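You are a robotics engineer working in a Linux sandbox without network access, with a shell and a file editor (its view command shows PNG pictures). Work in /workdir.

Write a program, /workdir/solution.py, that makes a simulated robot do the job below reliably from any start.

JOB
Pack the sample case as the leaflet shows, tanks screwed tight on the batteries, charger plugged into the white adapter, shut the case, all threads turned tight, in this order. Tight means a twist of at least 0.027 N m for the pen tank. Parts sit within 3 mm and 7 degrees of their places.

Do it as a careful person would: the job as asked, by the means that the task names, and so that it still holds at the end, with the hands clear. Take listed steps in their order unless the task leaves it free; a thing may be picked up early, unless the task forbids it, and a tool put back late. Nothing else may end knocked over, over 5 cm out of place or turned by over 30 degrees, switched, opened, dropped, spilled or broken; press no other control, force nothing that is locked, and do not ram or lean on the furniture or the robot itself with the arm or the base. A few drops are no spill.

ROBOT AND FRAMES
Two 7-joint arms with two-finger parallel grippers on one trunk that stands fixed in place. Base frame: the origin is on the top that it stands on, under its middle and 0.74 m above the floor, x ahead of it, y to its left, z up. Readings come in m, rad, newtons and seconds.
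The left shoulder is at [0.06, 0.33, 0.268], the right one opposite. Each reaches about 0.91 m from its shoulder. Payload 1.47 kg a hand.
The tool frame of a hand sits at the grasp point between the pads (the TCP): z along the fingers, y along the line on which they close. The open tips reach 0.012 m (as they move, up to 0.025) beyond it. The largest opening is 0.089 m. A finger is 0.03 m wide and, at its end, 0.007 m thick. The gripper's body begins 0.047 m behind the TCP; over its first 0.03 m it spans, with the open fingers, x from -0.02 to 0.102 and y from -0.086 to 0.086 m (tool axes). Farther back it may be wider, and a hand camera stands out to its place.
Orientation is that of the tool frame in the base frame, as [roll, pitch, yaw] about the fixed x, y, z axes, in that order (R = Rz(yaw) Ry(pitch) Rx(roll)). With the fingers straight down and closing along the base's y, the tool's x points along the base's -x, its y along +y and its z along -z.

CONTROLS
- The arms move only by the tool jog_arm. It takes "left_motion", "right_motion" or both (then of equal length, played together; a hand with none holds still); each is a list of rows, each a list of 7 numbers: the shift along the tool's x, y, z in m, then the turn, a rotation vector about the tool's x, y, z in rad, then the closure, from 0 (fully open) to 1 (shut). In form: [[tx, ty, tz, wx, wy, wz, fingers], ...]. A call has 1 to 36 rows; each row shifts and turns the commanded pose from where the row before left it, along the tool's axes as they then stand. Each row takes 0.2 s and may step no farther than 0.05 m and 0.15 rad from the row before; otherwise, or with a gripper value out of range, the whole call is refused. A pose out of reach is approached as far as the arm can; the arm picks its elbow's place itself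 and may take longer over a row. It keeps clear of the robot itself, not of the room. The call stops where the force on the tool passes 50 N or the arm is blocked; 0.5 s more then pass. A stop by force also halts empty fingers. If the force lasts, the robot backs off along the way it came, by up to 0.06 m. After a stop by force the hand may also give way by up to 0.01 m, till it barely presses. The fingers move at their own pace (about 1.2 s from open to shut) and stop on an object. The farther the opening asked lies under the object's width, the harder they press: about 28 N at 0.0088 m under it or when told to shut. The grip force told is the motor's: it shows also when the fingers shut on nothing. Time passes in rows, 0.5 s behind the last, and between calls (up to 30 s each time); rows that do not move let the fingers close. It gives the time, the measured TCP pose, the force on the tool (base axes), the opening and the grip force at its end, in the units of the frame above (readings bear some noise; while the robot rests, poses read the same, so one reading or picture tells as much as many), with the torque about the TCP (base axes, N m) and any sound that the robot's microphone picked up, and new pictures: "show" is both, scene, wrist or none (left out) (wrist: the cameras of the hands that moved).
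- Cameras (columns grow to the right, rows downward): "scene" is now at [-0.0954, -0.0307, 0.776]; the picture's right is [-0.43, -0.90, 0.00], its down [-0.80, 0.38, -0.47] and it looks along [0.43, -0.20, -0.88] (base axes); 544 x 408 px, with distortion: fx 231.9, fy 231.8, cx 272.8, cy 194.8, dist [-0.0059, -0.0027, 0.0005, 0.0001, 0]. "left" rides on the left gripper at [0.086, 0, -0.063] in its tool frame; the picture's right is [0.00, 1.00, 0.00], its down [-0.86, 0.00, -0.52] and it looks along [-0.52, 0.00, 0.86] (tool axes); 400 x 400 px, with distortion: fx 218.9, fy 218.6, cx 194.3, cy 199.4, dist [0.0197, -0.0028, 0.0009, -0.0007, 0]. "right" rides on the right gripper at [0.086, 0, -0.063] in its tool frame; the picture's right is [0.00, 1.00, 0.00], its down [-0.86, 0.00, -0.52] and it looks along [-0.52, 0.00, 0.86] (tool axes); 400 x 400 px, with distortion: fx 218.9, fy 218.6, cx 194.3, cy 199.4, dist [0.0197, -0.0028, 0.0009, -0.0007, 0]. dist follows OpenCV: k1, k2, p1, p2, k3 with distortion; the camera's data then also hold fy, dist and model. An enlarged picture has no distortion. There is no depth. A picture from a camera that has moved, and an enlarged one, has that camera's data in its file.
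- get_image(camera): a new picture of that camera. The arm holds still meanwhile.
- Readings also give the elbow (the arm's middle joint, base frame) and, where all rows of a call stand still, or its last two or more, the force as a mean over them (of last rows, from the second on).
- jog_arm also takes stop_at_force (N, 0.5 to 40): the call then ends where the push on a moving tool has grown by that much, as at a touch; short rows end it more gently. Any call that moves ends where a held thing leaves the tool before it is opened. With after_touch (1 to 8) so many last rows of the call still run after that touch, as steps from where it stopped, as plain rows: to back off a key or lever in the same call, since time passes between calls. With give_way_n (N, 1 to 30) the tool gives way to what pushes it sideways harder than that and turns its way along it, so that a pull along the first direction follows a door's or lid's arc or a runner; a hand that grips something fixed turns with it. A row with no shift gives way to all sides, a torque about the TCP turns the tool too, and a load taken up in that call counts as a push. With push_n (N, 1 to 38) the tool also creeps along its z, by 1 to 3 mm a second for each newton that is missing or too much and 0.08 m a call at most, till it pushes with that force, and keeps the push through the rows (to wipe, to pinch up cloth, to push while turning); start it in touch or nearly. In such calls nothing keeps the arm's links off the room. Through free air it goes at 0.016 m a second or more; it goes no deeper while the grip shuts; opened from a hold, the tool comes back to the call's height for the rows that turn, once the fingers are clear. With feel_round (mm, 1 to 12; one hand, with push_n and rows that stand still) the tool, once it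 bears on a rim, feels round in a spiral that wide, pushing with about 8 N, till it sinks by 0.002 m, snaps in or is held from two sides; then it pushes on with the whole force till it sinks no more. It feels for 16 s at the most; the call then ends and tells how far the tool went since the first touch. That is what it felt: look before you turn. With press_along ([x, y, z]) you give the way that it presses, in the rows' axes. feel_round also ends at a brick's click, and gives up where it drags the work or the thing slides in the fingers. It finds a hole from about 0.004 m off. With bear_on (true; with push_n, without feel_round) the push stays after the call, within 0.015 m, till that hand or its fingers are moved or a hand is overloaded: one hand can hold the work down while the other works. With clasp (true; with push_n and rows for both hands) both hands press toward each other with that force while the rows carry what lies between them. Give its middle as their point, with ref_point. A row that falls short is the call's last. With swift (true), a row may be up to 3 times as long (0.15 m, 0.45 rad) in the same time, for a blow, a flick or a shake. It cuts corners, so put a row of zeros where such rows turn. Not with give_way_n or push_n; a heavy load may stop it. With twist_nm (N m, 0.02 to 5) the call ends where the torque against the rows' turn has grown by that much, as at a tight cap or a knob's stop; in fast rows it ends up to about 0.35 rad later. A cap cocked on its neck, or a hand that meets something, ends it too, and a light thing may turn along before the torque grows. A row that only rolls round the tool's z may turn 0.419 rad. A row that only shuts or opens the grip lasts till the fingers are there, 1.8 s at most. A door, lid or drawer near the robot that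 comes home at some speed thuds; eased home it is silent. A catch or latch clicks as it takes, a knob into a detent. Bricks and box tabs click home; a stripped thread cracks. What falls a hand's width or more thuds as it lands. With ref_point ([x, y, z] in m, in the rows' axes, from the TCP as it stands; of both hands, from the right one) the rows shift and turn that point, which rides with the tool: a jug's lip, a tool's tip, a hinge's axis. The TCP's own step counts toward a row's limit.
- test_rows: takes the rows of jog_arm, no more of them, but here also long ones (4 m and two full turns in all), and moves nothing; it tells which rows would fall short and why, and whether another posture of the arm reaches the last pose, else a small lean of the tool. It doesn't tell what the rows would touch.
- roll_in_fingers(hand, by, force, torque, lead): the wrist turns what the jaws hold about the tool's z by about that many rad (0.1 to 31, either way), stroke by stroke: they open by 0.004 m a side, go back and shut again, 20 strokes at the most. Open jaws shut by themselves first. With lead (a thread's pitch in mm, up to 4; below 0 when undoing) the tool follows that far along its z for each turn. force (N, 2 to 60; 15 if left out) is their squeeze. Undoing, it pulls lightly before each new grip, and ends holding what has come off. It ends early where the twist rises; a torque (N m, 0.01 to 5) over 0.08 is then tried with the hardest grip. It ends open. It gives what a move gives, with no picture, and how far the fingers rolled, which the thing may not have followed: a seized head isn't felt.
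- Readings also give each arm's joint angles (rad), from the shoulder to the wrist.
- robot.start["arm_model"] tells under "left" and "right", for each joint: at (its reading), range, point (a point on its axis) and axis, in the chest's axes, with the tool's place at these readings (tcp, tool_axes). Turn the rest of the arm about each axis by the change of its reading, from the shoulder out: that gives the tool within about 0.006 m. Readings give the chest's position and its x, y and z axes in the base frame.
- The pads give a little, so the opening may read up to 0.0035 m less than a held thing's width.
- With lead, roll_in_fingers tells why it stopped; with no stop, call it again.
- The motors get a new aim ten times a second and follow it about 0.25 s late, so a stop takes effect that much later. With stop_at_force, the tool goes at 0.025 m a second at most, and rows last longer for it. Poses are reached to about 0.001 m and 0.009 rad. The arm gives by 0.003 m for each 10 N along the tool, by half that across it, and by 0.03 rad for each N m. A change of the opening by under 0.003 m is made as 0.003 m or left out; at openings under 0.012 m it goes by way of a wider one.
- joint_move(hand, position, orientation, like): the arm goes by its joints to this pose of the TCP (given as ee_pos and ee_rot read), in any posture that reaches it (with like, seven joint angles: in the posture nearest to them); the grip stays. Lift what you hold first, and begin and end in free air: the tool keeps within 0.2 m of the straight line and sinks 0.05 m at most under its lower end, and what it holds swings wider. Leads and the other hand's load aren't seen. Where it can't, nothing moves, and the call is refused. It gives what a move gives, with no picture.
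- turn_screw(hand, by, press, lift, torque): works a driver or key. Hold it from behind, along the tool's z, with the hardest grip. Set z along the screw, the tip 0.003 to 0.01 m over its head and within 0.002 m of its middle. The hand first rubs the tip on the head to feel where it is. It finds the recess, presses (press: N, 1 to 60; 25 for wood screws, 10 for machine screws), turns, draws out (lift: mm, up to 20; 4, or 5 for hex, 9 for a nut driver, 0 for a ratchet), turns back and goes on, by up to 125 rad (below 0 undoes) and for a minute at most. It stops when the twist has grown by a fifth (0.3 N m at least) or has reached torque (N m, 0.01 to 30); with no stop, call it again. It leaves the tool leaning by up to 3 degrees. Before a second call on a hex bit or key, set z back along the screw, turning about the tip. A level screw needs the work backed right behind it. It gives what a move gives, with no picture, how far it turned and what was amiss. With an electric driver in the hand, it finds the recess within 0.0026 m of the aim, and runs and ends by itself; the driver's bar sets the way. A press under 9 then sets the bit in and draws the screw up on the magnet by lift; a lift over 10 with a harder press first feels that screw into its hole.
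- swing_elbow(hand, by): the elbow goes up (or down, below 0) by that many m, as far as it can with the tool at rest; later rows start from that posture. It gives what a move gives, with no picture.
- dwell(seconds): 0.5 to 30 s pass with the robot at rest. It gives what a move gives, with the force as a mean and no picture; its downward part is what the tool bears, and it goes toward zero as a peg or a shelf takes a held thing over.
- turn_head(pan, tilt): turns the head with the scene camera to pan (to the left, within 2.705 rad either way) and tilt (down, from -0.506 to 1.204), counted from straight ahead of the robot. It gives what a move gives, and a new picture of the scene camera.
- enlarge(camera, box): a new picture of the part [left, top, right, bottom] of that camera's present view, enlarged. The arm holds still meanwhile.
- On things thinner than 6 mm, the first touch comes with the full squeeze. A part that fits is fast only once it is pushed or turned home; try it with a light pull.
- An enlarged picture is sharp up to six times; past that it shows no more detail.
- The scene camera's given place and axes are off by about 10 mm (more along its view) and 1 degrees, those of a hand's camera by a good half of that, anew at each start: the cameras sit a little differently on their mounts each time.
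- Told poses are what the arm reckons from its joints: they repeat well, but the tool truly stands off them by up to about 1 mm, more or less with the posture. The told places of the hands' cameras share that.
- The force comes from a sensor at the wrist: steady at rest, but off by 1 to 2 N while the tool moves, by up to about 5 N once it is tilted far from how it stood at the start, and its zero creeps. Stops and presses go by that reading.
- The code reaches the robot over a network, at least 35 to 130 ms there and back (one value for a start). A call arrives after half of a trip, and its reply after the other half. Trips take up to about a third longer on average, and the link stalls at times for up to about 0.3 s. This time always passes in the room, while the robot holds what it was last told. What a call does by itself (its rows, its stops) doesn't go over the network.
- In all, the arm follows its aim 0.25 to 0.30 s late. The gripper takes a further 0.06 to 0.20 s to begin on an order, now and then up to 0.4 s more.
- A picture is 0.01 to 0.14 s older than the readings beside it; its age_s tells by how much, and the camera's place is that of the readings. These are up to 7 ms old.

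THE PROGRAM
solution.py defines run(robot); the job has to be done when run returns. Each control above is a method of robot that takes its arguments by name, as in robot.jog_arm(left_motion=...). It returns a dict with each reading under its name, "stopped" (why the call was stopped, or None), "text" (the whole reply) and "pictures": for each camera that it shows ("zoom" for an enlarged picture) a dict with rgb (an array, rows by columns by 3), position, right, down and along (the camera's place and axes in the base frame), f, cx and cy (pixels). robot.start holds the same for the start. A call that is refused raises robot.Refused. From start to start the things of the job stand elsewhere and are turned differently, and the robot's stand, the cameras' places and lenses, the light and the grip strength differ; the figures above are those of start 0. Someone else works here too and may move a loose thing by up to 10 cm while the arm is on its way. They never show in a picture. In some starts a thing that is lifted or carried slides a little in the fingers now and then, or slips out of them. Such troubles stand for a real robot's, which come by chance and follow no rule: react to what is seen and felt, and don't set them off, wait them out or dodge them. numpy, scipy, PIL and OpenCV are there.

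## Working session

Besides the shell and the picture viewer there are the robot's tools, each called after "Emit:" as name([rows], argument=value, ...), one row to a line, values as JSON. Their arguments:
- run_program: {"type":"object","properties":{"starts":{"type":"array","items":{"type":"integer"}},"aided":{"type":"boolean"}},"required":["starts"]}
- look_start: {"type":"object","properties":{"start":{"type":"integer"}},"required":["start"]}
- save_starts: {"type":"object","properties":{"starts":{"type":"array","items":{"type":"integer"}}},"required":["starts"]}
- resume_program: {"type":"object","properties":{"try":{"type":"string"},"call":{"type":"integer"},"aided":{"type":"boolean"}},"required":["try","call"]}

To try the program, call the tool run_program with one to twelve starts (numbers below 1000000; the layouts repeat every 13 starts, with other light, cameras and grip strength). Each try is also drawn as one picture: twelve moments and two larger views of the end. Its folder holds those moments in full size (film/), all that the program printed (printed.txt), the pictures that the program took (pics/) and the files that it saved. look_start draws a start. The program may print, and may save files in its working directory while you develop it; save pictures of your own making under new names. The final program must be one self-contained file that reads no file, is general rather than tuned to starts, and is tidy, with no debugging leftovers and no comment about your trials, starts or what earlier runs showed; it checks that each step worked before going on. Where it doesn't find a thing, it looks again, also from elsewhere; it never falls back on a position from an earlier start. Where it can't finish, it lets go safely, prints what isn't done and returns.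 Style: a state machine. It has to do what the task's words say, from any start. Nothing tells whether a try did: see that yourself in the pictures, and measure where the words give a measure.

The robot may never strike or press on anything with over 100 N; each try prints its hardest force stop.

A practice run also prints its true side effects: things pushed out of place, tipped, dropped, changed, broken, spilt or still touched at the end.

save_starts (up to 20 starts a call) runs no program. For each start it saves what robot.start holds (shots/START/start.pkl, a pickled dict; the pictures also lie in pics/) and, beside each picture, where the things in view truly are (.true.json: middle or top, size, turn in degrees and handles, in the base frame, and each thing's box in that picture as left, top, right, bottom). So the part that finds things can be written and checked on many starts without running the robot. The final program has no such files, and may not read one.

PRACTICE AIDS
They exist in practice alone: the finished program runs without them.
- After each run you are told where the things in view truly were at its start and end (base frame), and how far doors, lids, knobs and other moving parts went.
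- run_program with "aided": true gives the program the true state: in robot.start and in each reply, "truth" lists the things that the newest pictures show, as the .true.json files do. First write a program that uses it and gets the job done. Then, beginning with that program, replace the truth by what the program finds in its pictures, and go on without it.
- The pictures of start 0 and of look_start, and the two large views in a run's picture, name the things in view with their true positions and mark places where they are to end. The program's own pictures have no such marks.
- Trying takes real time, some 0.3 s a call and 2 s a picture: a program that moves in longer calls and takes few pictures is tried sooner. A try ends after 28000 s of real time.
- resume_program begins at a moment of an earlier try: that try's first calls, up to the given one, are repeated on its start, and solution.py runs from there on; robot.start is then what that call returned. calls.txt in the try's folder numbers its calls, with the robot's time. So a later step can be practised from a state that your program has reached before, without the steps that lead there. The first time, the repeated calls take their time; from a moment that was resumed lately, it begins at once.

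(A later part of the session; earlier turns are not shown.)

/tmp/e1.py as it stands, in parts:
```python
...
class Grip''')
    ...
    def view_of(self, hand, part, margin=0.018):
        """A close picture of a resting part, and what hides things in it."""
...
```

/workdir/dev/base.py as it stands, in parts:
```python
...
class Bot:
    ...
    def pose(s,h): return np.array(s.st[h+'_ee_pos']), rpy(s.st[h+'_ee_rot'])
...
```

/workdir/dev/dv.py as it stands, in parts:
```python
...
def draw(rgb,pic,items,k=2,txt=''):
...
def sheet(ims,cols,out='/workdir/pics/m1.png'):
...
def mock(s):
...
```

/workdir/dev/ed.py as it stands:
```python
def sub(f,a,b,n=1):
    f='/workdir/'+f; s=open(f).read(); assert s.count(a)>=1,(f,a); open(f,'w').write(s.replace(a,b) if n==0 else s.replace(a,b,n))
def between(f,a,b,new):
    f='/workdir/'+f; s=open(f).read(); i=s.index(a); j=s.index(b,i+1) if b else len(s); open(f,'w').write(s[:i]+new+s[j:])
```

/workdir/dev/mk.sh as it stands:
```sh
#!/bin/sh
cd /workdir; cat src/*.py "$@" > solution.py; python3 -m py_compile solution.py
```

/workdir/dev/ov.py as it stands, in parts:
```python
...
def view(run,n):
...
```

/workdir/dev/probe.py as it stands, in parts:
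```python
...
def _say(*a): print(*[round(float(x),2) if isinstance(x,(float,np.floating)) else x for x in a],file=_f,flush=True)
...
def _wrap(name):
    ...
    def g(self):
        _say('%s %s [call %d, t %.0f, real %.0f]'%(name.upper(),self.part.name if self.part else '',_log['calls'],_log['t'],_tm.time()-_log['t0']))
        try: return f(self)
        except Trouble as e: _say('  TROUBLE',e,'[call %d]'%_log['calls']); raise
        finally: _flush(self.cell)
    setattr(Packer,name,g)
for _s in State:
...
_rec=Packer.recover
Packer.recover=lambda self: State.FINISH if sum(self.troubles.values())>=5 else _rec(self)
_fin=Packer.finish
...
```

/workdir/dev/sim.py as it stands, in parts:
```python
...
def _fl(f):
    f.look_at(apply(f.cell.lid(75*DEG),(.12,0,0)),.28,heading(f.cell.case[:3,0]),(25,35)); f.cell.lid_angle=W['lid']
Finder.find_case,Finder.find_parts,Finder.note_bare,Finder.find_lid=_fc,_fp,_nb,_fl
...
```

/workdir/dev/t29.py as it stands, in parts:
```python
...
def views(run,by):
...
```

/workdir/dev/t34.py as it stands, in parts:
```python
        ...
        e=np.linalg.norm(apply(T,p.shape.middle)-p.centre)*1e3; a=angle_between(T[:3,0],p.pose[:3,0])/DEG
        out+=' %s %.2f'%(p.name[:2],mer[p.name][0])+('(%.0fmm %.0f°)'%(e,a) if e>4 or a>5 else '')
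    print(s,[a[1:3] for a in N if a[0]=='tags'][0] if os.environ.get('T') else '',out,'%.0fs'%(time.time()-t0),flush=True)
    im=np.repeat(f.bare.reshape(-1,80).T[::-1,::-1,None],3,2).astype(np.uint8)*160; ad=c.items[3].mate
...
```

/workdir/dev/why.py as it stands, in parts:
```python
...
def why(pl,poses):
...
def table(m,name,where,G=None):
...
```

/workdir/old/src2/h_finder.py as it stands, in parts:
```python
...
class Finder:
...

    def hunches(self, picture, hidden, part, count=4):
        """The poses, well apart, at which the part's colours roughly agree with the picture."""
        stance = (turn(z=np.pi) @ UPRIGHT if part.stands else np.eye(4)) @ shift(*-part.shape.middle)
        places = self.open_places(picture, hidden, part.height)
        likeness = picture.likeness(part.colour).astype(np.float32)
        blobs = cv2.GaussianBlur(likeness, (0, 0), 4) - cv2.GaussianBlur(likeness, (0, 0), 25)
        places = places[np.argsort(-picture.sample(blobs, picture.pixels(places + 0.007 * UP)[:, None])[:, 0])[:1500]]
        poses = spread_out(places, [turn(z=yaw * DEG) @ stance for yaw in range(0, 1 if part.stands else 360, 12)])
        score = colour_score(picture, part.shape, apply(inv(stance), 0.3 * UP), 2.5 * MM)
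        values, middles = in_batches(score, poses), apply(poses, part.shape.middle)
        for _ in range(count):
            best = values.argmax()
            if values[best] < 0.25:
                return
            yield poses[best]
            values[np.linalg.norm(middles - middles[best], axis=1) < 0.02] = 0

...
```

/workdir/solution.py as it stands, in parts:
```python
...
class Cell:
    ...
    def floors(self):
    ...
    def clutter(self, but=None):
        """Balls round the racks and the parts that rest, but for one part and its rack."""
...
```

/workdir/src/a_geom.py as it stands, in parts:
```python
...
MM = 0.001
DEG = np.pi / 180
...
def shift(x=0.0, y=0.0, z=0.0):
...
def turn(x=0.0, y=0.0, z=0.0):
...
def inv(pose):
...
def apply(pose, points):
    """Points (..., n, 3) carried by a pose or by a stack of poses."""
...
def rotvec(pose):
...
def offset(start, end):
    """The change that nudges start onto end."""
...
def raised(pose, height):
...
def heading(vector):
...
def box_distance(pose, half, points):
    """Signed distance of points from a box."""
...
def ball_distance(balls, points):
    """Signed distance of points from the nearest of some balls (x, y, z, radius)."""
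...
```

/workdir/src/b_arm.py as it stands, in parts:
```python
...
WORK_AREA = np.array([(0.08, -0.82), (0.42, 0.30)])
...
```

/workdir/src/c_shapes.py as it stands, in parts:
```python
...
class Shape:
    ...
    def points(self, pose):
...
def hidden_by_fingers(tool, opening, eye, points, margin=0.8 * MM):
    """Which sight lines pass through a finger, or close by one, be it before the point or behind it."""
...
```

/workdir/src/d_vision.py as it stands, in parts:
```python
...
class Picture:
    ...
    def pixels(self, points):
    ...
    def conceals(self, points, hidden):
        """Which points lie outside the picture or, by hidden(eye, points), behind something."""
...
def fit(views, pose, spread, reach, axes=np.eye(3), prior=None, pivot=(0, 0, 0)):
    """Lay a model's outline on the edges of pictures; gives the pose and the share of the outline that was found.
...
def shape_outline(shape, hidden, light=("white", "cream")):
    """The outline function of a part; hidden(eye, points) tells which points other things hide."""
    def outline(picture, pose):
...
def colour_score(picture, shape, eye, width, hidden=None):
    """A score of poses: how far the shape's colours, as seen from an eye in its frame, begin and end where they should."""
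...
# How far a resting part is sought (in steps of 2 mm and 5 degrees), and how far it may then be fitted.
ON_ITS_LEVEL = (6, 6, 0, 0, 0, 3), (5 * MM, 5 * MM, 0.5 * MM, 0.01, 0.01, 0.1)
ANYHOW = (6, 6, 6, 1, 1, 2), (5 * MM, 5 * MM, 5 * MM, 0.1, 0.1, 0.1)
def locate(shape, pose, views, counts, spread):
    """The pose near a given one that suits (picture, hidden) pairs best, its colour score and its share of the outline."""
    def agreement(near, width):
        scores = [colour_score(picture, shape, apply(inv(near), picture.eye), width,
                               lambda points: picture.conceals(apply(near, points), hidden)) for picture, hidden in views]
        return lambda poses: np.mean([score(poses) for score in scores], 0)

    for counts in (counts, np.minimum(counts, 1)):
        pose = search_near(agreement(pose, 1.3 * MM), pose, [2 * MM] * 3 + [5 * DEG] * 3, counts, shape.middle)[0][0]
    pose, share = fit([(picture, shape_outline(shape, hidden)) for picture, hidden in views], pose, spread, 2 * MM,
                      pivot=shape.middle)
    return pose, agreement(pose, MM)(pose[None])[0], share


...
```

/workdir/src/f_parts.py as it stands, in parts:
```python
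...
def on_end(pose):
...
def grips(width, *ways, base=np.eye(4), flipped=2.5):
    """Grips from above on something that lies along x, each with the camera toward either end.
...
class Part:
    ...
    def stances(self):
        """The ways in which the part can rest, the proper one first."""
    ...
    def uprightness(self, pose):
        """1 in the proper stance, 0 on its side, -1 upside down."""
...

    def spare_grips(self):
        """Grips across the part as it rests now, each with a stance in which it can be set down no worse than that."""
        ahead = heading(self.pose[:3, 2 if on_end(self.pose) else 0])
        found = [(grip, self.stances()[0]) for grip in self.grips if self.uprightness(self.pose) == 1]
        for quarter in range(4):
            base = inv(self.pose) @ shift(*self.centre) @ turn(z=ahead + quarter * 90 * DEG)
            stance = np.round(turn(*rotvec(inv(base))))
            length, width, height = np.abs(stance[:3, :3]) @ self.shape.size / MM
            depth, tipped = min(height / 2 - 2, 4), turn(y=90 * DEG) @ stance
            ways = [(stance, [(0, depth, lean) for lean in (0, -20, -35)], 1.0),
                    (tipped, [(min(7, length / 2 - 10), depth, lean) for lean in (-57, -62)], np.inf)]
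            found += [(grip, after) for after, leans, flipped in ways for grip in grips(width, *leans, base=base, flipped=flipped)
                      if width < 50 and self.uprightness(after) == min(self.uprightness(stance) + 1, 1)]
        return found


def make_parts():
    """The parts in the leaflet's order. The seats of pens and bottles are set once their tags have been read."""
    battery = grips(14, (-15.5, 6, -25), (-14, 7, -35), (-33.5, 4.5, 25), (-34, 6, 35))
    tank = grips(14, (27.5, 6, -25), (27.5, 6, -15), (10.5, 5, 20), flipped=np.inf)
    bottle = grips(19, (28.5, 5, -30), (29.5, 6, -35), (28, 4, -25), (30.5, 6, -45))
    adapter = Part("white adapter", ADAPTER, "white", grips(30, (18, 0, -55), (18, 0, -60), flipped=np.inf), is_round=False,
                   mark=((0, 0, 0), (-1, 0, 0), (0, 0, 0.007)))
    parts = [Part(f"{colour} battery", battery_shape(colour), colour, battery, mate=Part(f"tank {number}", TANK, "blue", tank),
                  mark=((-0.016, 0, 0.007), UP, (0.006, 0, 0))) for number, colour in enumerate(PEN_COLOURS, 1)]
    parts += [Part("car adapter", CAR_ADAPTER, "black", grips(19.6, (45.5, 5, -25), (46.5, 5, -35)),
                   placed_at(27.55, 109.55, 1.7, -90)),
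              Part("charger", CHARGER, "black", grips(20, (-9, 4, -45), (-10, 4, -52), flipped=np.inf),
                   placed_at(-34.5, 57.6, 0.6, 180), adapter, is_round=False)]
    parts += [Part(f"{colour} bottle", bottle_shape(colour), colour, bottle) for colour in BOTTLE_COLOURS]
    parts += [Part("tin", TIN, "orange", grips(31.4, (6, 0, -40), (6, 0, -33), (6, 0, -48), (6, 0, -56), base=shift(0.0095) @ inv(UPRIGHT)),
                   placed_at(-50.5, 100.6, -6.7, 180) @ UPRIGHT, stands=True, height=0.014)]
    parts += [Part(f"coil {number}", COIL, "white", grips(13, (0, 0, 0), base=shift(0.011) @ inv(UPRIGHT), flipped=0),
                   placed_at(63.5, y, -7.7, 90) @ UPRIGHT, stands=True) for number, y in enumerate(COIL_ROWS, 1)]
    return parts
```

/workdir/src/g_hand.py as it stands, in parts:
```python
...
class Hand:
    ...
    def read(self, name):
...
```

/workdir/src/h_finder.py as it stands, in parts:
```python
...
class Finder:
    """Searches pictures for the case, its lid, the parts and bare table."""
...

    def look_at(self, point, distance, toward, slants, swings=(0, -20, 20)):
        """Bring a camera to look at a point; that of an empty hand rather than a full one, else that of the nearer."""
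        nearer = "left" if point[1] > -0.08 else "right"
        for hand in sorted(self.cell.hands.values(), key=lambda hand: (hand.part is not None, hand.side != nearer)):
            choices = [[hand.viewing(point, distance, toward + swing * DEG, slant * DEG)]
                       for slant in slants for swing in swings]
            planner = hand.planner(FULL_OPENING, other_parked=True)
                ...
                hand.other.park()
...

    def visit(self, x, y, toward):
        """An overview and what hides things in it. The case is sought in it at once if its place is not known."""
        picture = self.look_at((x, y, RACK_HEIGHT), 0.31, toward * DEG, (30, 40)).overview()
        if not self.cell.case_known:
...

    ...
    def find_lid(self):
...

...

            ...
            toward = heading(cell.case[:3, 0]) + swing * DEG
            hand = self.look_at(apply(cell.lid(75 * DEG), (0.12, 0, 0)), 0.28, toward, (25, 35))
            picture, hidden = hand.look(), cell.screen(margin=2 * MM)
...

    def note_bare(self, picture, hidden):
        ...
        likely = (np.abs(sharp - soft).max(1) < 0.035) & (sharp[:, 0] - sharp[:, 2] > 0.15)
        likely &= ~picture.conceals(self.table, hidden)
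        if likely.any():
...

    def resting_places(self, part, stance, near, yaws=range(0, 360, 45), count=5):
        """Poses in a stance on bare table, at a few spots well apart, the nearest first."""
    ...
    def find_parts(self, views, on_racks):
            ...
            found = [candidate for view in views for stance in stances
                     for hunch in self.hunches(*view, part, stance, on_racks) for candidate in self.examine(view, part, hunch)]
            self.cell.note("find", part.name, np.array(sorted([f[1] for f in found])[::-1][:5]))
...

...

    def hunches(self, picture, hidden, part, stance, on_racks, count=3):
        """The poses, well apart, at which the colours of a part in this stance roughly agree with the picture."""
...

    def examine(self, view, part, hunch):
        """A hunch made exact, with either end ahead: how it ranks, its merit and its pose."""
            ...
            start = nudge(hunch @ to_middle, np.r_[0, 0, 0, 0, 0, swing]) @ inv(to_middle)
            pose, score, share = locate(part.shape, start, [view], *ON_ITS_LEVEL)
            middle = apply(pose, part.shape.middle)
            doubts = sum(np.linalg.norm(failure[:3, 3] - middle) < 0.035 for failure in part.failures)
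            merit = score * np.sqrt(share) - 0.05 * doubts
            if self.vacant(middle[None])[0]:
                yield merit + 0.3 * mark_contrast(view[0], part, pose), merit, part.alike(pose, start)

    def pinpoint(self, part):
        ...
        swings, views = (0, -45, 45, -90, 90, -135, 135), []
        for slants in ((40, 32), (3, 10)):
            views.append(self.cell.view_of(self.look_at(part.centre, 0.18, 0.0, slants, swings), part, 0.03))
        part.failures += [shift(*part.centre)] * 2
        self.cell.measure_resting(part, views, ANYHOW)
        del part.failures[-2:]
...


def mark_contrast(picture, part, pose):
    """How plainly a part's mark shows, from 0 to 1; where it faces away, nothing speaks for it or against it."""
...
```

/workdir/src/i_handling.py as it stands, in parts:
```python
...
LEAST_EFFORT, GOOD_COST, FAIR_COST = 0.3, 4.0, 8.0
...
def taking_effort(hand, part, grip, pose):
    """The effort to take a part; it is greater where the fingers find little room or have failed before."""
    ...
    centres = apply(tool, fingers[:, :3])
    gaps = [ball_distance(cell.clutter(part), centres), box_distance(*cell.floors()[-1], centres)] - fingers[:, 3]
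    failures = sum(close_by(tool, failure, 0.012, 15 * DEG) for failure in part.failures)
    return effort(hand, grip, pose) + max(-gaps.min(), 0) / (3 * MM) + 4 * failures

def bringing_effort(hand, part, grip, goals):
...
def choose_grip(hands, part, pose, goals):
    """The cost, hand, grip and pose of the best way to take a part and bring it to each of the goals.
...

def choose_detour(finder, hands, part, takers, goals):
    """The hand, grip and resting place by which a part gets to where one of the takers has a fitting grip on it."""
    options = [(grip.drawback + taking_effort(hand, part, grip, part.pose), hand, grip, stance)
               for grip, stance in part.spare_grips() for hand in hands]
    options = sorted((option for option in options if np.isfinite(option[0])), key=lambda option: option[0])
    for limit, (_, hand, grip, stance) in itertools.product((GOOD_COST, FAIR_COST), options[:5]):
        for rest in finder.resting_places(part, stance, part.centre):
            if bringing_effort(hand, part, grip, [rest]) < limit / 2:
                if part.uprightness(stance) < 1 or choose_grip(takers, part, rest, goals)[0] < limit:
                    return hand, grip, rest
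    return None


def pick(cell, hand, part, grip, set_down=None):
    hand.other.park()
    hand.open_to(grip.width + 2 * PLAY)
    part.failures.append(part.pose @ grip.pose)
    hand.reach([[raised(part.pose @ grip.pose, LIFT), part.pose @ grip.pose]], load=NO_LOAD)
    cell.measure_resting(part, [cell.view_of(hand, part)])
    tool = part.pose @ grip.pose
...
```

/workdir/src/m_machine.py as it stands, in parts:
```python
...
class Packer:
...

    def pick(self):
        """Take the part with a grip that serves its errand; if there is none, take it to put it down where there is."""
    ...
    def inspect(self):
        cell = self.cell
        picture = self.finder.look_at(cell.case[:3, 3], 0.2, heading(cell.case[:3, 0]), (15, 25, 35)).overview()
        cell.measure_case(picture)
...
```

View /workdir/pics/m1.png

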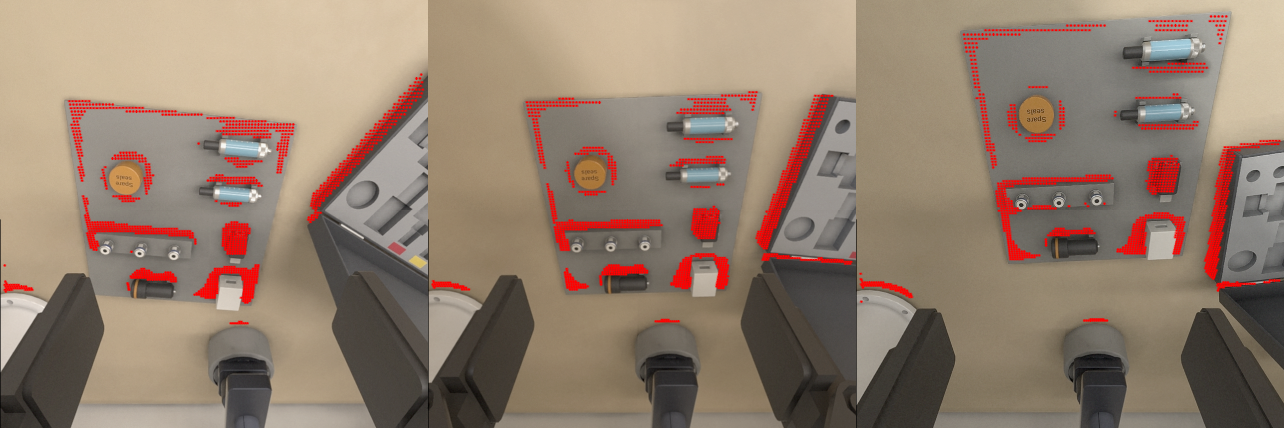

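```bash
cd /workdir && grep -n -A16 "^def match" old/src2/d_vision.py; cat > /tmp/t.py <<'E'
exec(open('/workdir/dev/ov.py').read())
ims=[]
for s in (28,29,34,36,37):
    m=mock(s); c=m.cell; part=c.items[3]; T=part.pose; sh=part.shape
    d,p=view(f'026_start{s}',9); hid=lambda e,P: hidden_by_fingers(d['tool'],d['opening'],e,P,2*MM)
    T1,sc,share=locate(sh,T,[(p,hid)],*ON_ITS_LEVEL)
    T2,share2=fit([(p,shape_outline(sh,hid))],T,ON_ITS_LEVEL[1],2*MM,pivot=sh.middle)
    S=lambda T,w,h=None: colour_score(p,sh,apply(inv(T),p.eye),w,h)(T[None])[0].round(2)
    print(s,offset(T,T1)*[1e3,1e3,1e3,57,57,57],sc,share,'| from truth',offset(T,T2)*[1e3,1e3,1e3,57,57,57],share2,S(T2,MM),S(T2,1.3*MM),S(T1,1.3*MM))
    u=p.pixels(apply(T,sh.middle)).astype(int); im=draw(d['shot']['rgb'],p,[(apply(T1,sh.outline(apply(inv(T1),p.eye),2*MM)[0]),(255,0,0))],3)
    ims.append(im[3*u[1]-150:3*u[1]+150,3*u[0]-120:3*u[0]+120])
sheet(ims,5)
E
python3 /tmp/t.py
```

```text
214:def match(picture, shape, pose, counts, hidden):
215-    """The pose near a resting one at which the shape's colours agree best with the picture, and its score."""
216-    score = colour_score(picture, shape, apply(inv(pose), picture.eye), 1.3 * MM,
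217-                         lambda points: picture.conceals(apply(pose, points), hidden))
218-    poses, values = search_near(score, pose, [2 * MM] * 3 + [5 * DEG] * 3, counts, shape.middle)
219-    return poses[0], values[0]
220-
221-
222-def combine(sightings):
223-    """The nudge that sets a part on its mate, from (eye, part's pose, mate's pose) for each camera.
224-
225-    A camera is trusted across its line of sight far more than along it.
226-    """
227-    weights, sums = np.zeros((6, 6)), np.zeros(6)
228-    for eye, part, mate in sightings:
229-        sideways = unit(np.cross(mate[:3, 0], part[:3, 3] - eye))
230-        weight = np.eye(6)
28 [-0.6574 -0.5206 -0.1893  0.0337  0.1077  0.4916] 0.7985873987122225 0.7543859649122807 | from truth [-0.6448 -0.5275 -0.1742  0.029   0.1119  0.5085] 0.7602339181286549 0.8 0.8 0.8
29 [ 0.3022  0.2807 -0.2395  0.1668  0.0632  0.1009] 0.8265370031350785 0.7777777777777778 | from truth [ 0.3022  0.2807 -0.2395  0.1668  0.0632  0.1009] 0.7777777777777778 0.83 0.81 0.81
34 [-1.1653 -0.5388 -0.112   0.1253  0.1531  0.488 ] 0.8371273770005382 0.8342857142857143 | from truth [-1.1522 -0.5406 -0.1073  0.0956  0.123   0.4872] 0.8342857142857143 0.84 0.84 0.83
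36 [ 0.3442 -0.2557 -0.4913  0.0061 -0.2067  0.0161] 0.8625560695288803 0.8314606741573034 | from truth [ 0.341  -0.2615 -0.4914  0.0067 -0.2024  0.0229] 0.8314606741573034 0.86 0.87 0.87
37 [ 1.5139 -0.0991 -0.5208 -0.0826 -0.2915  0.2352] 0.8231695386791227 0.6724137931034483 | from truth [ 1.4933 -0.069  -0.5349 -0.0188 -0.291   0.2167] 0.6686046511627907 0.82 0.79 0.79
```

View /workdir/pics/m1.png

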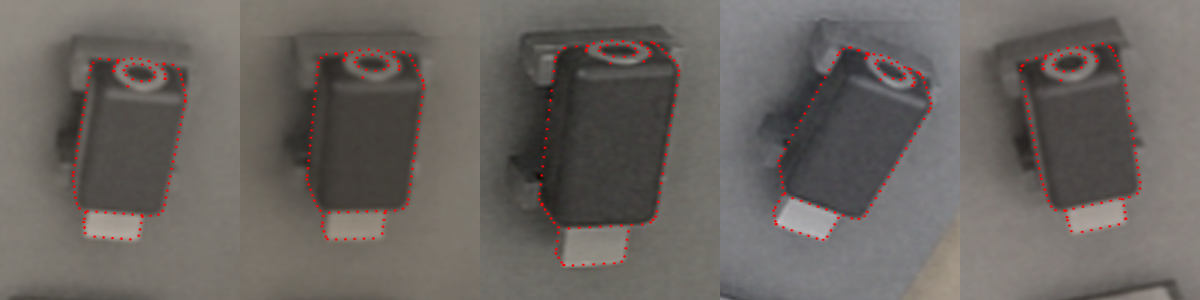

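```bash
cd /workdir && cat > /tmp/e3.py <<'E'
exec(open('/workdir/dev/ed.py').read())
sub('src/d_vision.py','ON_ITS_LEVEL = (6, 6, 0, 0, 0, 3)','ON_ITS_LEVEL = (6, 6, 0, 0, 0, 7)')
sub('src/d_vision.py','for counts in (counts, np.minimum(counts, 1)):','for counts in (counts, np.minimum(counts, (1, 1, 1, 1, 1, 2))):')
sub('src/h_finder.py','count=3):','count=4):')
sub('src/h_finder.py','likely &= ~picture.conceals(self.table, hidden)','likely &= ~picture.conceals(self.table, hidden) & (self.table[:, 0] < WORK_AREA[1, 0] + 0.03)')
sub('src/f_parts.py','''            depth, tipped = min(height / 2 - 2, 4), turn(y=90 * DEG) @ stance
            ways = [(stance, [(0, depth, lean) for lean in (0, -20, -35)], 1.0),
                    (tipped, [(min(7, length / 2 - 10), depth, lean) for lean in (-57, -62)], np.inf)]''','''            ways = [(stance, [(0, 3, lean) for lean in (0, -20, -35)], 1.0),
                    (turn(y=90 * DEG) @ stance, [(min(7, length / 2 - 10), 5, lean) for lean in (-57, -62)], np.inf)]''')
sub('src/f_parts.py','length, width, height = np.abs','length, width, _ = np.abs')
sub('dev/t34.py',"else '')\n    print","else '')+('/%.2f'%mer[p.name][1] if p.name[:2] in('ca','ch') else '')\n    print")
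E
python3 /tmp/e3.py; cat > /tmp/t.py <<'E'
exec(open('/workdir/dev/ov.py').read())
ims=[]
for s in (28,):
    m=mock(s); c=m.cell; f=m.finder; c.lid_angle=None; part=c.items[3]; T=part.pose; part.known=False; c.items[3].mate.known=False
    d,p=view(f'026_start{s}',8); hid=lambda e,P: hidden_by_fingers(d['tool'],d['opening'],e,P,2*MM)
    st=raised(np.eye(4),.02)@shift(*-part.shape.middle)
    C=sorted([x for h in f.hunches(p,hid,part,st,True,6) for x in f.examine((p,hid),part,h)],key=lambda x:-x[1]); print([round(x[1],2) for x in C]); T=C[0][2]
    ims.append(draw(d['shot']['rgb'],p,[(apply(T,part.shape.outline(apply(inv(T),p.eye),2*MM)[0]),(255,0,0))],.9))
sheet(ims,3)
E
python3 /tmp/t.py
```

```text
[np.float64(0.29), np.float64(0.26), np.float64(0.25), np.float64(0.24), np.float64(0.23), np.float64(0.23), np.float64(0.19), np.float64(0.17), np.float64(0.17), np.float64(0.15)]
```

View /workdir/pics/m1.png

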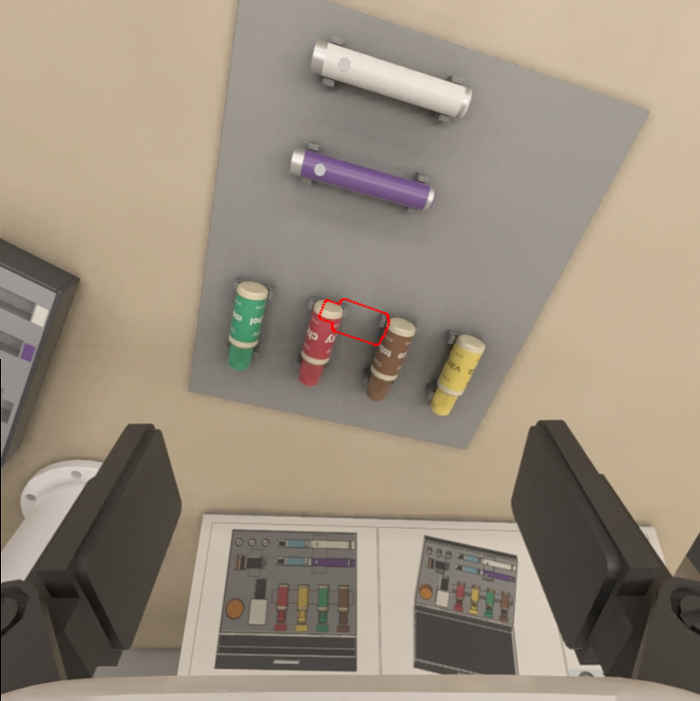

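```bash
cd /workdir && (python3 dev/t34.py 026 26 27 28 29 30 31 > /tmp/a.txt 2>&1 & O=pics/m2.png python3 dev/t34.py 026 32 33 34 36 37 38 > /tmp/b.txt 2>&1; wait); cat /tmp/a.txt /tmp/b.txt; cat > /tmp/t.py <<'E'
exec(open('/workdir/dev/ov.py').read())
ims=[]
for s in (28,):
    m=mock(s); c=m.cell; f=m.finder; c.lid_angle=None; part=c.items[3]; T=part.pose; part.known=False; c.items[3].mate.known=False
    d,p=view(f'026_start{s}',7); hid=lambda e,P: hidden_by_fingers(d['tool'],d['opening'],e,P,2*MM)
    st=raised(np.eye(4),.02)@shift(*-part.shape.middle)
    C=sorted([x for h in f.hunches(p,hid,part,st,True,6) for x in f.examine((p,hid),part,h)],key=lambda x:-x[1]); T=C[0][2]; print([float(round(x[1],2)) for x in C],T[:3,3],p.pixels(part.shape.points(T)).max(0),p.size)
E
python3 /tmp/t.py
```

```text
26   wh 0.92 pu 0.82 ca 0.78/0.44 ch 0.78/0.69 re 0.85 ye 0.91 gr 0.81 br 0.83 ti 0.84 co 0.76 co 0.74 co 0.73 ta 0.81 ta 0.81 wh 0.97 32s
27   wh 0.90 pu 0.69 ca 0.84/0.84 ch 0.86/0.51 re 0.80 ye 0.83 gr 0.80 br 0.75 ti 0.81 co 0.74 co 0.69 co 0.66 ta 0.87 ta 0.86 wh 1.00 36s
28   wh 0.81 pu 0.76 ca 0.77/0.31 ch 0.70/0.62 re 0.82 ye 0.87 gr 0.82 br 0.81 ti 0.83 co 0.72 co 0.72 co 0.66 ta 0.82 ta 0.79 wh 0.95 35s
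29   wh 0.89 pu 0.81 ca 0.74/0.74 ch 0.77/0.73 re 0.83 ye 0.91 gr 0.82 br 0.83 ti 0.83 co 0.76 co 0.75 co 0.70 ta 0.80 ta 0.77 wh 0.97 37s
30   wh 0.92 pu 0.84 ca 0.85/0.85 ch 0.81/0.47 re 0.79 ye 0.92 gr 0.76 br 0.81 ti 0.85 co 0.74 co 0.73 co 0.70 ta 0.87 ta 0.83 wh 0.98 38s
31   wh 0.84 pu 0.76 ca 0.73/0.62 ch 0.79/0.39 re 0.82 ye 0.89 gr 0.81 br 0.85 ti 0.79 co 0.74 co 0.68 co 0.63 ta 0.73 ta 0.72 wh 0.93 44s
32   wh 0.89 pu 0.82 ca 0.81/0.39 ch 0.76/0.44 re 0.80 ye 0.93 gr 0.75 br 0.83 ti 0.80 co 0.77 co 0.73 coil 3:MISSING[0.5357] ta 0.87 ta 0.87 wh 0.99 32s
33   wh 0.89 pu 0.79 ca 0.77/0.21 ch 0.81/0.38 re 0.82 ye 0.92 gr 0.80 br 0.80 ti 0.82 co 0.81 co 0.74 co 0.71 ta 0.88 ta 0.85 wh 1.00 35s
34   wh 0.91 pu 0.83 ca 0.83/0.83 ch 0.76/0.74 re 0.86 ye 0.91 gr 0.82 br 0.84 ti 0.85 co 0.79 co 0.76 co 0.76 ta 0.77 ta 0.75 wh 1.00 36s
36   wh 0.83 pu 0.78 ca 0.87/0.14 ch 0.79/0.34 re 0.83 ye 0.93 gr 0.78 br 0.84 ti 0.80 co 0.78 co 0.77 co 0.76 ta 0.78 ta 0.78 wh 0.95 33s
37   wh 0.86 pu 0.81 ca 0.71/0.65 ch 0.70/0.67 re 0.79 ye 0.90 gr 0.77 br 0.83 ti 0.77 co 0.73 co 0.68 co 0.60 ta 0.85 ta 0.80 wh 0.94 39s
38   wh 0.88 pu 0.63 ca 0.67/0.54 ch 0.68/0.40 re 0.72 ye 0.88 gr 0.70 br 0.74 ti 0.77 co 0.69 co 0.68 co 0.66 ta 0.81 ta 0.77 wh 0.97 44s
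[0.62, 0.41, 0.3, 0.29, 0.24, 0.23, 0.2, 0.2, 0.18, 0.17, 0.14] [ 0.2641 -0.521   0.0201] [814.5775 469.9728] [778 779]
```

```bash
cd /workdir && cat > /tmp/e3.py <<'E'
exec(open('/workdir/dev/ed.py').read())
sub('src/h_finder.py','''            merit = score * np.sqrt(share) - 0.05 * doubts
''','''            concealed = picture.conceals(part.shape.points(pose), hidden).mean()
            merit = score * np.sqrt(share) * min(1.2 - concealed, 1) - 0.05 * doubts
''')
sub('src/h_finder.py','def examine(self, view, part, hunch):','def examine(self, picture, hidden, part, hunch):')
sub('src/h_finder.py','self.examine(view, part, hunch)','self.examine(*view, part, hunch)')
sub('src/h_finder.py','start, [view], *ON','start, [(picture, hidden)], *ON')
sub('src/h_finder.py','mark_contrast(view[0], part','mark_contrast(picture, part')
sub('dev/probe.py','sum(self.troubles.values())>=5','len(self.troubles)>=6')
sub('dev/probe.py',"raise\n        finally: _flush","raise\n        except Exception: import traceback; _say('  TROUBLE EXC',traceback.format_exc()[-700:]); raise\n        finally: _flush")
E
python3 /tmp/e3.py; (ANY=1 python3 dev/t34.py 026 26 > /tmp/a.txt 2>&1 & ANY=1 O=pics/m2.png python3 dev/t34.py 026 38 > /tmp/b.txt 2>&1; wait); cat /tmp/a.txt /tmp/b.txt; python3 dev/sim.py 3; dev/mk.sh dev/probe.py
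```

```text
26   wh 0.81(5mm 0°) pu 0.76(5mm 1°) ca 0.77/0.77 ch 0.80(7mm 1°)/0.43 re 0.85 ye 0.91 gr 0.82 br 0.83 ti 0.82 co 0.75 co 0.75 co 0.74 ta 0.78(5mm 0°) ta 0.75(5mm 0°) wh 0.97 55s
38   wh 0.87(4mm 2°) pu 0.68(5mm 1°) ca 0.67/0.31 ch 0.69(6mm 1°)/0.66 re 0.73 ye 0.88 gr 0.71 br 0.74 ti 0.72 co 0.70 co 0.69 co 0.68 ta 0.80(4mm 1°) ta 0.75(5mm 0°) wh 0.97 56s
3 OK tan:r whi:r tan:r pur:r car:r whi:l cha:l red:r yel:r gre:r bro:r tin:l coi:l coi:l coi:r | gap 12 ('place', 'charger') calls 412 moves 180 11s
```

```bash
cd /workdir && (for a in "drop=tank_1 3 8" "drop=white_battery 0 5" "drop=car_adapter 1 7" "drop=coil_2 st=2 2 9 4" "drop=coil_1 st=1 6" "drop=tin st=2 10 12"; do echo $a; python3 dev/sim.py $a; done > /tmp/a.txt 2>&1 & for a in "drop=white_adapter st=0 3" "drop=white_adapter st=1 5 8" "drop=white_adapter st=2 1" "drop=white_adapter st=3 7"  "drop=charger st=0 4 9" "drop=charger st=1 11" "drop=red_bottle 2 6" "drop=tin st=0 0"; do echo $a; python3 dev/sim.py $a; done > /tmp/b.txt 2>&1; wait); cat /tmp/a.txt /tmp/b.txt | cut -c1-330
```

```text
drop=tank_1 3 8
3 OK DROP(0.35 -0.06 0.00 x=[-0.8 -0.7  0. ]) pick!the tank 1 slipped out of the right hand tan:- tan:r whi:r tan:r pur:r | gap 12 ('place', 'charger') calls 437 moves 196 12s
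8 OK DROP(0.42 0.01 0.00 x=[0.8 0.6 0. ]) pick!the tank 1 slipped out of the right hand tan:- tan:r whi:r tan:r pur:r | gap 9 ('place', 'charger') calls 403 moves 162 13s
drop=white_battery 0 5
0 OK DROP(0.41 -0.32 0.00 x=[-0.4  0.9  0. ]) start_thread!the white battery slipped out of the right hand whi:r tan:r pur:r car:r whi:r* | gap 9 ('pick', 'white adapter') calls 441 moves 190 14s
5 OK DROP(0.40 -0.03 0.00 x=[-0.6  0.8  0. ]) start_thread!the white battery slipped out of the right hand whi:r tan:r pur:r car:r whi:l | gap 12 ('place', 'charger') calls 412 moves 171 12s
drop=car_adapter 1 7
1 OK DROP(0.17 -0.07 0.00 x=[1.  0.3 0. ]) place!the car adapter slipped out of the right hand car:r whi:l cha:l red:r yel:r | gap 12 ('place', 'charger') calls 417 moves 176 13s
7 OK DROP(0.29 -0.01 0.00 x=[-1. -0.  0.]) place!the car adapter slipped out of the right hand car:l whi:l cha:l red:r yel:r | gap 12 ('place', 'charger') calls 411 moves 170 13s
drop=coil_2 st=2 2 9 4
2 FAIL DROP(0.19 0.11 0.00 x=[-0.8 -0.5  0. ]) pick!the coil 2 slipped out of the right hand coi:- pick!no grip suits the coil 2 coi:- pick!no grip suits the coil 2 coi:- pick!no grip suits the coil 2 pick!no grip suits the coil 2 pick!no grip suits the coil 2 pick!no grip suits the coil 2 pick!no grip suits the coil 2 | gap 7 (
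9 OK DROP(0.33 -0.05 0.00 x=[ 1.  -0.1  0. ]) place!the coil 2 slipped out of the right hand coi:r* down coi:l coi:r | gap 12 ('place', 'charger') calls 453 moves 202 12s
4 OK DROP(0.24 -0.14 0.03 x=[-0.3  0.9  0. ]) place!the coil 2 slipped out of the right hand coi:r* down coi:l coi:r | gap 12 ('place', 'charger') calls 439 moves 185 14s
drop=coil_1 st=1 6
6 FAIL DROP(0.15 -0.04 0.00 x=[ 0.  0. -1.]) place!the coil 1 slipped out of the left hand coi:l* down pick!no grip suits the coil 1 coi:- pick!no grip suits the coil 1 pick!no grip suits the coil 1 pick!no grip suits the coil 1 pick!no grip suits the coil 1 pick!no grip suits the coil 1 pick!no grip suits the coil 1 | gap 11 ('
drop=tin st=2 10 12
10 OK DROP(0.34 0.03 0.00 x=[-0.5  0.8  0. ]) place!the tin slipped out of the left hand tin:r coi:l coi:l coi:l | gap 7 ('place', 'tin') calls 429 moves 188 11s
12 OK DROP(0.34 0.16 0.00 x=[-0.4 -0.9  0. ]) pick!the tin slipped out of the left hand tin:- tin:l coi:l coi:r coi:r | gap 7 ('place', 'tin') calls 422 moves 181 14s
drop=white_adapter st=0 3
3 OK DROP(0.17 -0.05 0.00 x=[ 1.  -0.1  0. ]) pick!the white adapter slipped out of the left hand whi:- whi:l* down whi:r cha:l | gap 12 ('pick', 'white adapter') calls 457 moves 206 14s
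drop=white_adapter st=1 5 8
5 OK DROP(0.40 0.23 0.00 x=[ 0.8 -0.5  0. ]) stand_up!the white adapter slipped out of the left hand whi:l* down whi:r cha:l red:r | gap 12 ('place', 'charger') calls 446 moves 195 14s
8 FAIL DROP(0.19 -0.12 0.00 x=[-0.2  1.   0. ]) pick!the white adapter slipped out of the left hand whi:- pinpoint!no camera gets to the place pinpoint!no camera gets to the place pinpoint!no camera gets to the place pinpoint!no camera gets to the place pinpoint!no camera gets to the place pinpoint!no camera gets to the place pi
drop=white_adapter st=2 1
1 OK DROP(0.27 0.18 0.00 x=[-0.  0.  1.]) stand_up!the white adapter slipped out of the left hand whi:r* down whi:r cha:l red:r | gap 7 ('pick', 'white adapter') calls 438 moves 187 14s
drop=white_adapter st=3 7
7 FAIL DROP(0.33 0.19 0.00 x=[-0. -0. -1.]) stand_up!the white adapter slipped out of the left hand pick!no grip suits the white adapter whi:- pick!no grip suits the white adapter whi:- pick!no grip suits the white adapter pick!no grip suits the white adapter pick!no grip suits the white adapter pick!no grip suits the white adap
drop=charger st=0 4 9
4 OK DROP(0.28 0.22 0.00 x=[-0.3  0.9  0. ]) plug_in!the charger slipped out of the left hand cha:l red:r yel:r gre:r bro:r | gap 9 ('pick', 'charger') calls 426 moves 182 12s
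9 OK DROP(0.28 0.08 0.00 x=[ 1.  -0.1  0. ]) plug_in!the charger slipped out of the left hand cha:l red:r yel:r gre:r bro:r | gap 12 ('place', 'charger') calls 426 moves 185 11s
drop=charger st=1 11
11 FAIL DROP(0.23 -0.05 0.00 x=[-0.9 -0.4  0. ]) pick!the charger slipped out of the left hand cha:- pick!no grip suits the charger cha:- pick!no grip suits the charger cha:- pick!no grip suits the charger pick!no grip suits the charger pick!no grip suits the charger pick!no grip suits the charger pick!no grip suits the charger 
drop=red_bottle 2 6
2 OK DROP(0.33 -0.50 0.00 x=[-0.4 -0.9  0. ]) pick!the red bottle slipped out of the right hand red:- red:r yel:r gre:r bro:r | gap 7 ('pick', 'charger') calls 439 moves 198 13s
6 OK DROP(0.42 -0.41 0.00 x=[-0.7 -0.7  0. ]) place!the red bottle slipped out of the right hand red:r yel:r gre:r bro:r tin:l | gap 11 ('pick', 'green bottle') calls 412 moves 171 12s
drop=tin st=0 0
0 OK DROP(0.34 0.04 0.00 x=[-0. -0.  1.]) place!the tin slipped out of the left hand tin:l coi:l coi:l coi:r | gap 9 ('pick', 'white adapter') calls 443 moves 192 14s
```

```bash
cd /workdir && cat > /tmp/e3.py <<'E'
exec(open('/workdir/dev/ed.py').read())
between('src/f_parts.py','    def spare_grips','def make_parts','''    def spare_grips(self, pose):
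        """Grips across the part at rest in any pose, each with a stance in which it can set the part down again."""
        ahead = heading(pose[:3, 2 if on_end(pose) else 0])
        found = [(grip, self.stances()[0]) for grip in self.grips if self.uprightness(pose) == 1]
        for quarter in range(4):
            base = inv(pose) @ shift(*apply(pose, self.shape.middle)) @ turn(z=ahead + quarter * 90 * DEG)
            stance = np.round(turn(*rotvec(inv(base))))
            tipped = turn(y=90 * DEG) @ stance
            length, width, _ = np.abs(stance[:3, :3]) @ self.shape.size / MM
            if width < 50:
                plain = grips(width, (0, 3, 0), (0, 3, -20), (0, 3, -35), base=base, flipped=1.0)
                found += [(grip, stance) for grip in plain]
            if width < 50 and self.uprightness(tipped) > self.uprightness(stance):
                leaning = [(min(7, length / 2 - 10), 5, lean) for lean in (-57, -62)]
                found += [(grip, tipped) for grip in grips(width, *leaning, base=base, flipped=np.inf)]
        return found


''')
between('src/i_handling.py','def choose_detour','def pick(','''def choose_detour(finder, hands, part, takers, goals):
    """The hand, grip and resting place by which a part gets nearer to where one of the takers has a fitting grip on it."""
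    def next_cost(rest):
        if part.uprightness(rest) == 1:
            return choose_grip(takers, part, rest, goals)[0]
        return min((2 * taking_effort(hand, part, grip, rest) for grip, stance in part.spare_grips(rest) for hand in hands
                    if part.uprightness(stance) > part.uprightness(rest)), default=np.inf)

    options = [(grip.drawback + taking_effort(hand, part, grip, part.pose) - 3 * part.uprightness(stance), hand, grip, stance)
               for grip, stance in part.spare_grips(part.pose) for hand in hands]
    options = sorted((option for option in options if np.isfinite(option[0])), key=lambda option: option[0])
    for (_, hand, grip, stance), limit in itertools.product(options[:8], (GOOD_COST, FAIR_COST)):
        for rest in finder.resting_places(part, stance, part.centre):
            if bringing_effort(hand, part, grip, [rest]) < limit / 2 and next_cost(rest) < limit:
                return hand, grip, rest
    return None


''')
sub('src/i_handling.py','''    gaps = [ball_distance(cell.clutter(part), centres), box_distance(*cell.floors()[-1], centres)] - fingers[:, 3]
''','''    distances = [ball_distance(cell.clutter(part), centres)] + [box_distance(*box, centres) for box in cell.floors()]
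    squeeze = max(np.max(fingers[:, 3] - distances), 0)
''')
sub('src/i_handling.py','max(-gaps.min(), 0) / (3 * MM)','(squeeze / (4 * MM)) ** 2')
sub('src/h_finder.py','''    def look_at(self, point, distance, toward''','''    def look_at(self, point, distances, toward''')
sub('src/h_finder.py','''                       for slant in slants for swing in swings]''','''                       for distance in distances for slant in slants for swing in swings]''')
sub('src/h_finder.py','RACK_HEIGHT), 0.31,','RACK_HEIGHT), (0.31, 0.35),')
sub('src/h_finder.py','0, 0)), 0.28, toward','0, 0)), (0.28, 0.33), toward')
sub('src/h_finder.py','''        for slants in ((40, 32), (3, 10)):
            views.append(self.cell.view_of(self.look_at(part.centre, 0.18, 0.0, slants, swings), part, 0.03))
''','''        for slants in ((40, 32), (3, 10)):
            hand = self.look_at(part.centre, (0.18, 0.24, 0.3), 0.0, slants, swings)
            views.append(self.cell.view_of(hand, part, 0.03))
''')
sub('src/m_machine.py','cell.case[:3, 3], 0.2, heading','cell.case[:3, 3], (0.2, 0.25), heading')
sub('dev/sim.py',',.28,heading',',(.28,),heading')
E
python3 /tmp/e3.py;  (for a in "drop=coil_2 st=2 2 9 4 1 3 5" "drop=coil_1 st=1 6" "drop=tin st=2 10 12"; do echo $a; python3 dev/sim.py $a; done > /tmp/a.txt 2>&1 & for a in "drop=white_adapter st=1 5 8"  "drop=white_adapter st=3 7"  "drop=charger st=1 11 4" "drop=tank_2 0 1 2 4"; do echo $a; python3 dev/sim.py $a; done > /tmp/b.txt 2>&1; wait); cat /tmp/a.txt /tmp/b.txt | cut -c1-230
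```

```text
drop=coil_2 st=2 2 9 4 1 3 5
2 OK DROP(0.19 0.11 0.00 x=[-0.8 -0.5  0. ]) pick!the coil 2 slipped out of the right hand coi:- coi:r* down coi:r* down | gap 7 ('pick', 'charger') calls 481 moves 220 16s
9 OK DROP(0.33 -0.05 0.00 x=[ 1.  -0.1  0. ]) place!the coil 2 slipped out of the right hand coi:r* down coi:l coi:r | gap 12 ('place', 'charger') calls 453 moves 202 13s
4 OK DROP(0.24 -0.14 0.03 x=[-0.3  0.9  0. ]) place!the coil 2 slipped out of the right hand coi:r* down coi:l coi:r | gap 12 ('place', 'charger') calls 439 moves 185 15s
1 OK DROP(0.28 -0.17 0.03 x=[ 0.9 -0.5  0. ]) place!the coil 2 slipped out of the right hand coi:r* down coi:l coi:r | gap 8 ('pick', 'coil 2') calls 438 moves 187 13s
3 OK DROP(0.20 0.07 0.00 x=[ 1.  -0.1  0. ]) pick!the coil 2 slipped out of the left hand coi:- coi:r* down coi:r* down | gap 12 ('place', 'charger') calls 463 moves 202 14s
5 OK DROP(0.37 -0.19 0.00 x=[ 0.8 -0.5  0. ]) place!the coil 2 slipped out of the left hand coi:r* down coi:l coi:r | gap 12 ('place', 'charger') calls 434 moves 180 12s
drop=coil_1 st=1 6
6 OK DROP(0.15 -0.04 0.00 x=[ 0.  0. -1.]) place!the coil 1 slipped out of the left hand coi:l* down coi:r* down coi:l | gap 11 ('pick', 'coil 1') calls 447 moves 186 16s
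drop=tin st=2 10 12
10 OK DROP(0.34 0.03 0.00 x=[-0.5  0.8  0. ]) place!the tin slipped out of the left hand tin:r coi:l coi:l coi:l | gap 7 ('place', 'tin') calls 429 moves 188 12s
12 OK DROP(0.34 0.16 0.00 x=[-0.4 -0.9  0. ]) pick!the tin slipped out of the left hand tin:- tin:l coi:l coi:r coi:r | gap 7 ('place', 'tin') calls 422 moves 181 12s
drop=white_adapter st=1 5 8
5 OK DROP(0.40 0.23 0.00 x=[ 0.8 -0.5  0. ]) stand_up!the white adapter slipped out of the left hand whi:l* down whi:r cha:l red:r | gap 12 ('place', 'charger') calls 446 moves 195 15s
8 OK DROP(0.19 -0.12 0.00 x=[-0.2  1.   0. ]) pick!the white adapter slipped out of the left hand whi:- whi:r* down whi:r* down | gap 6 ('pick', 'white adapter') calls 437 moves 176 17s
drop=white_adapter st=3 7
7 OK DROP(0.33 0.19 0.00 x=[-0. -0. -1.]) stand_up!the white adapter slipped out of the left hand whi:r* down cha:l red:r yel:r | gap 12 ('place', 'charger') calls 427 moves 186 22s
drop=charger st=1 11 4
11 OK DROP(0.23 -0.05 0.00 x=[-0.9 -0.4  0. ]) pick!the charger slipped out of the left hand cha:- cha:l* down cha:r* down | gap 8 ('pick', 'car adapter') calls 444 moves 183 16s
4 OK DROP(0.28 0.22 0.00 x=[-0.3  0.9  0. ]) plug_in!the charger slipped out of the left hand cha:r* down cha:l red:r yel:r | gap 12 ('place', 'charger') calls 443 moves 189 14s
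drop=tank_2 0 1 2 4
0 OK DROP(0.34 -0.02 0.00 x=[-0.4  0.9  0. ]) hand_over!the tank 2 slipped out of the right hand tan:r pur:r car:r whi:r* down | gap 9 ('pick', 'white adapter') calls 446 moves 194 13s
1 OK DROP(0.36 0.00 0.00 x=[ 0.8 -0.6  0. ]) hand_over!the tank 2 slipped out of the right hand tan:r pur:r car:r whi:l cha:l | gap 12 ('place', 'charger') calls 423 moves 181 11s
2 OK DROP(0.27 0.00 0.00 x=[-0.8 -0.5  0. ]) pick!the tank 2 slipped out of the right hand tan:- tan:r* down tan:r pur:r | gap 7 ('pick', 'charger') calls 464 moves 213 13s
4 OK DROP(0.34 0.24 0.00 x=[-0.3  0.9  0. ]) pick!the tank 2 slipped out of the left hand pur:- tan:r pur:r car:r whi:l | gap 12 ('place', 'charger') calls 443 moves 195 11s
```

```bash
cd /workdir
dev/mk.sh dev/probe.py; cp -r src old/src3
```

```text
(no output)
```

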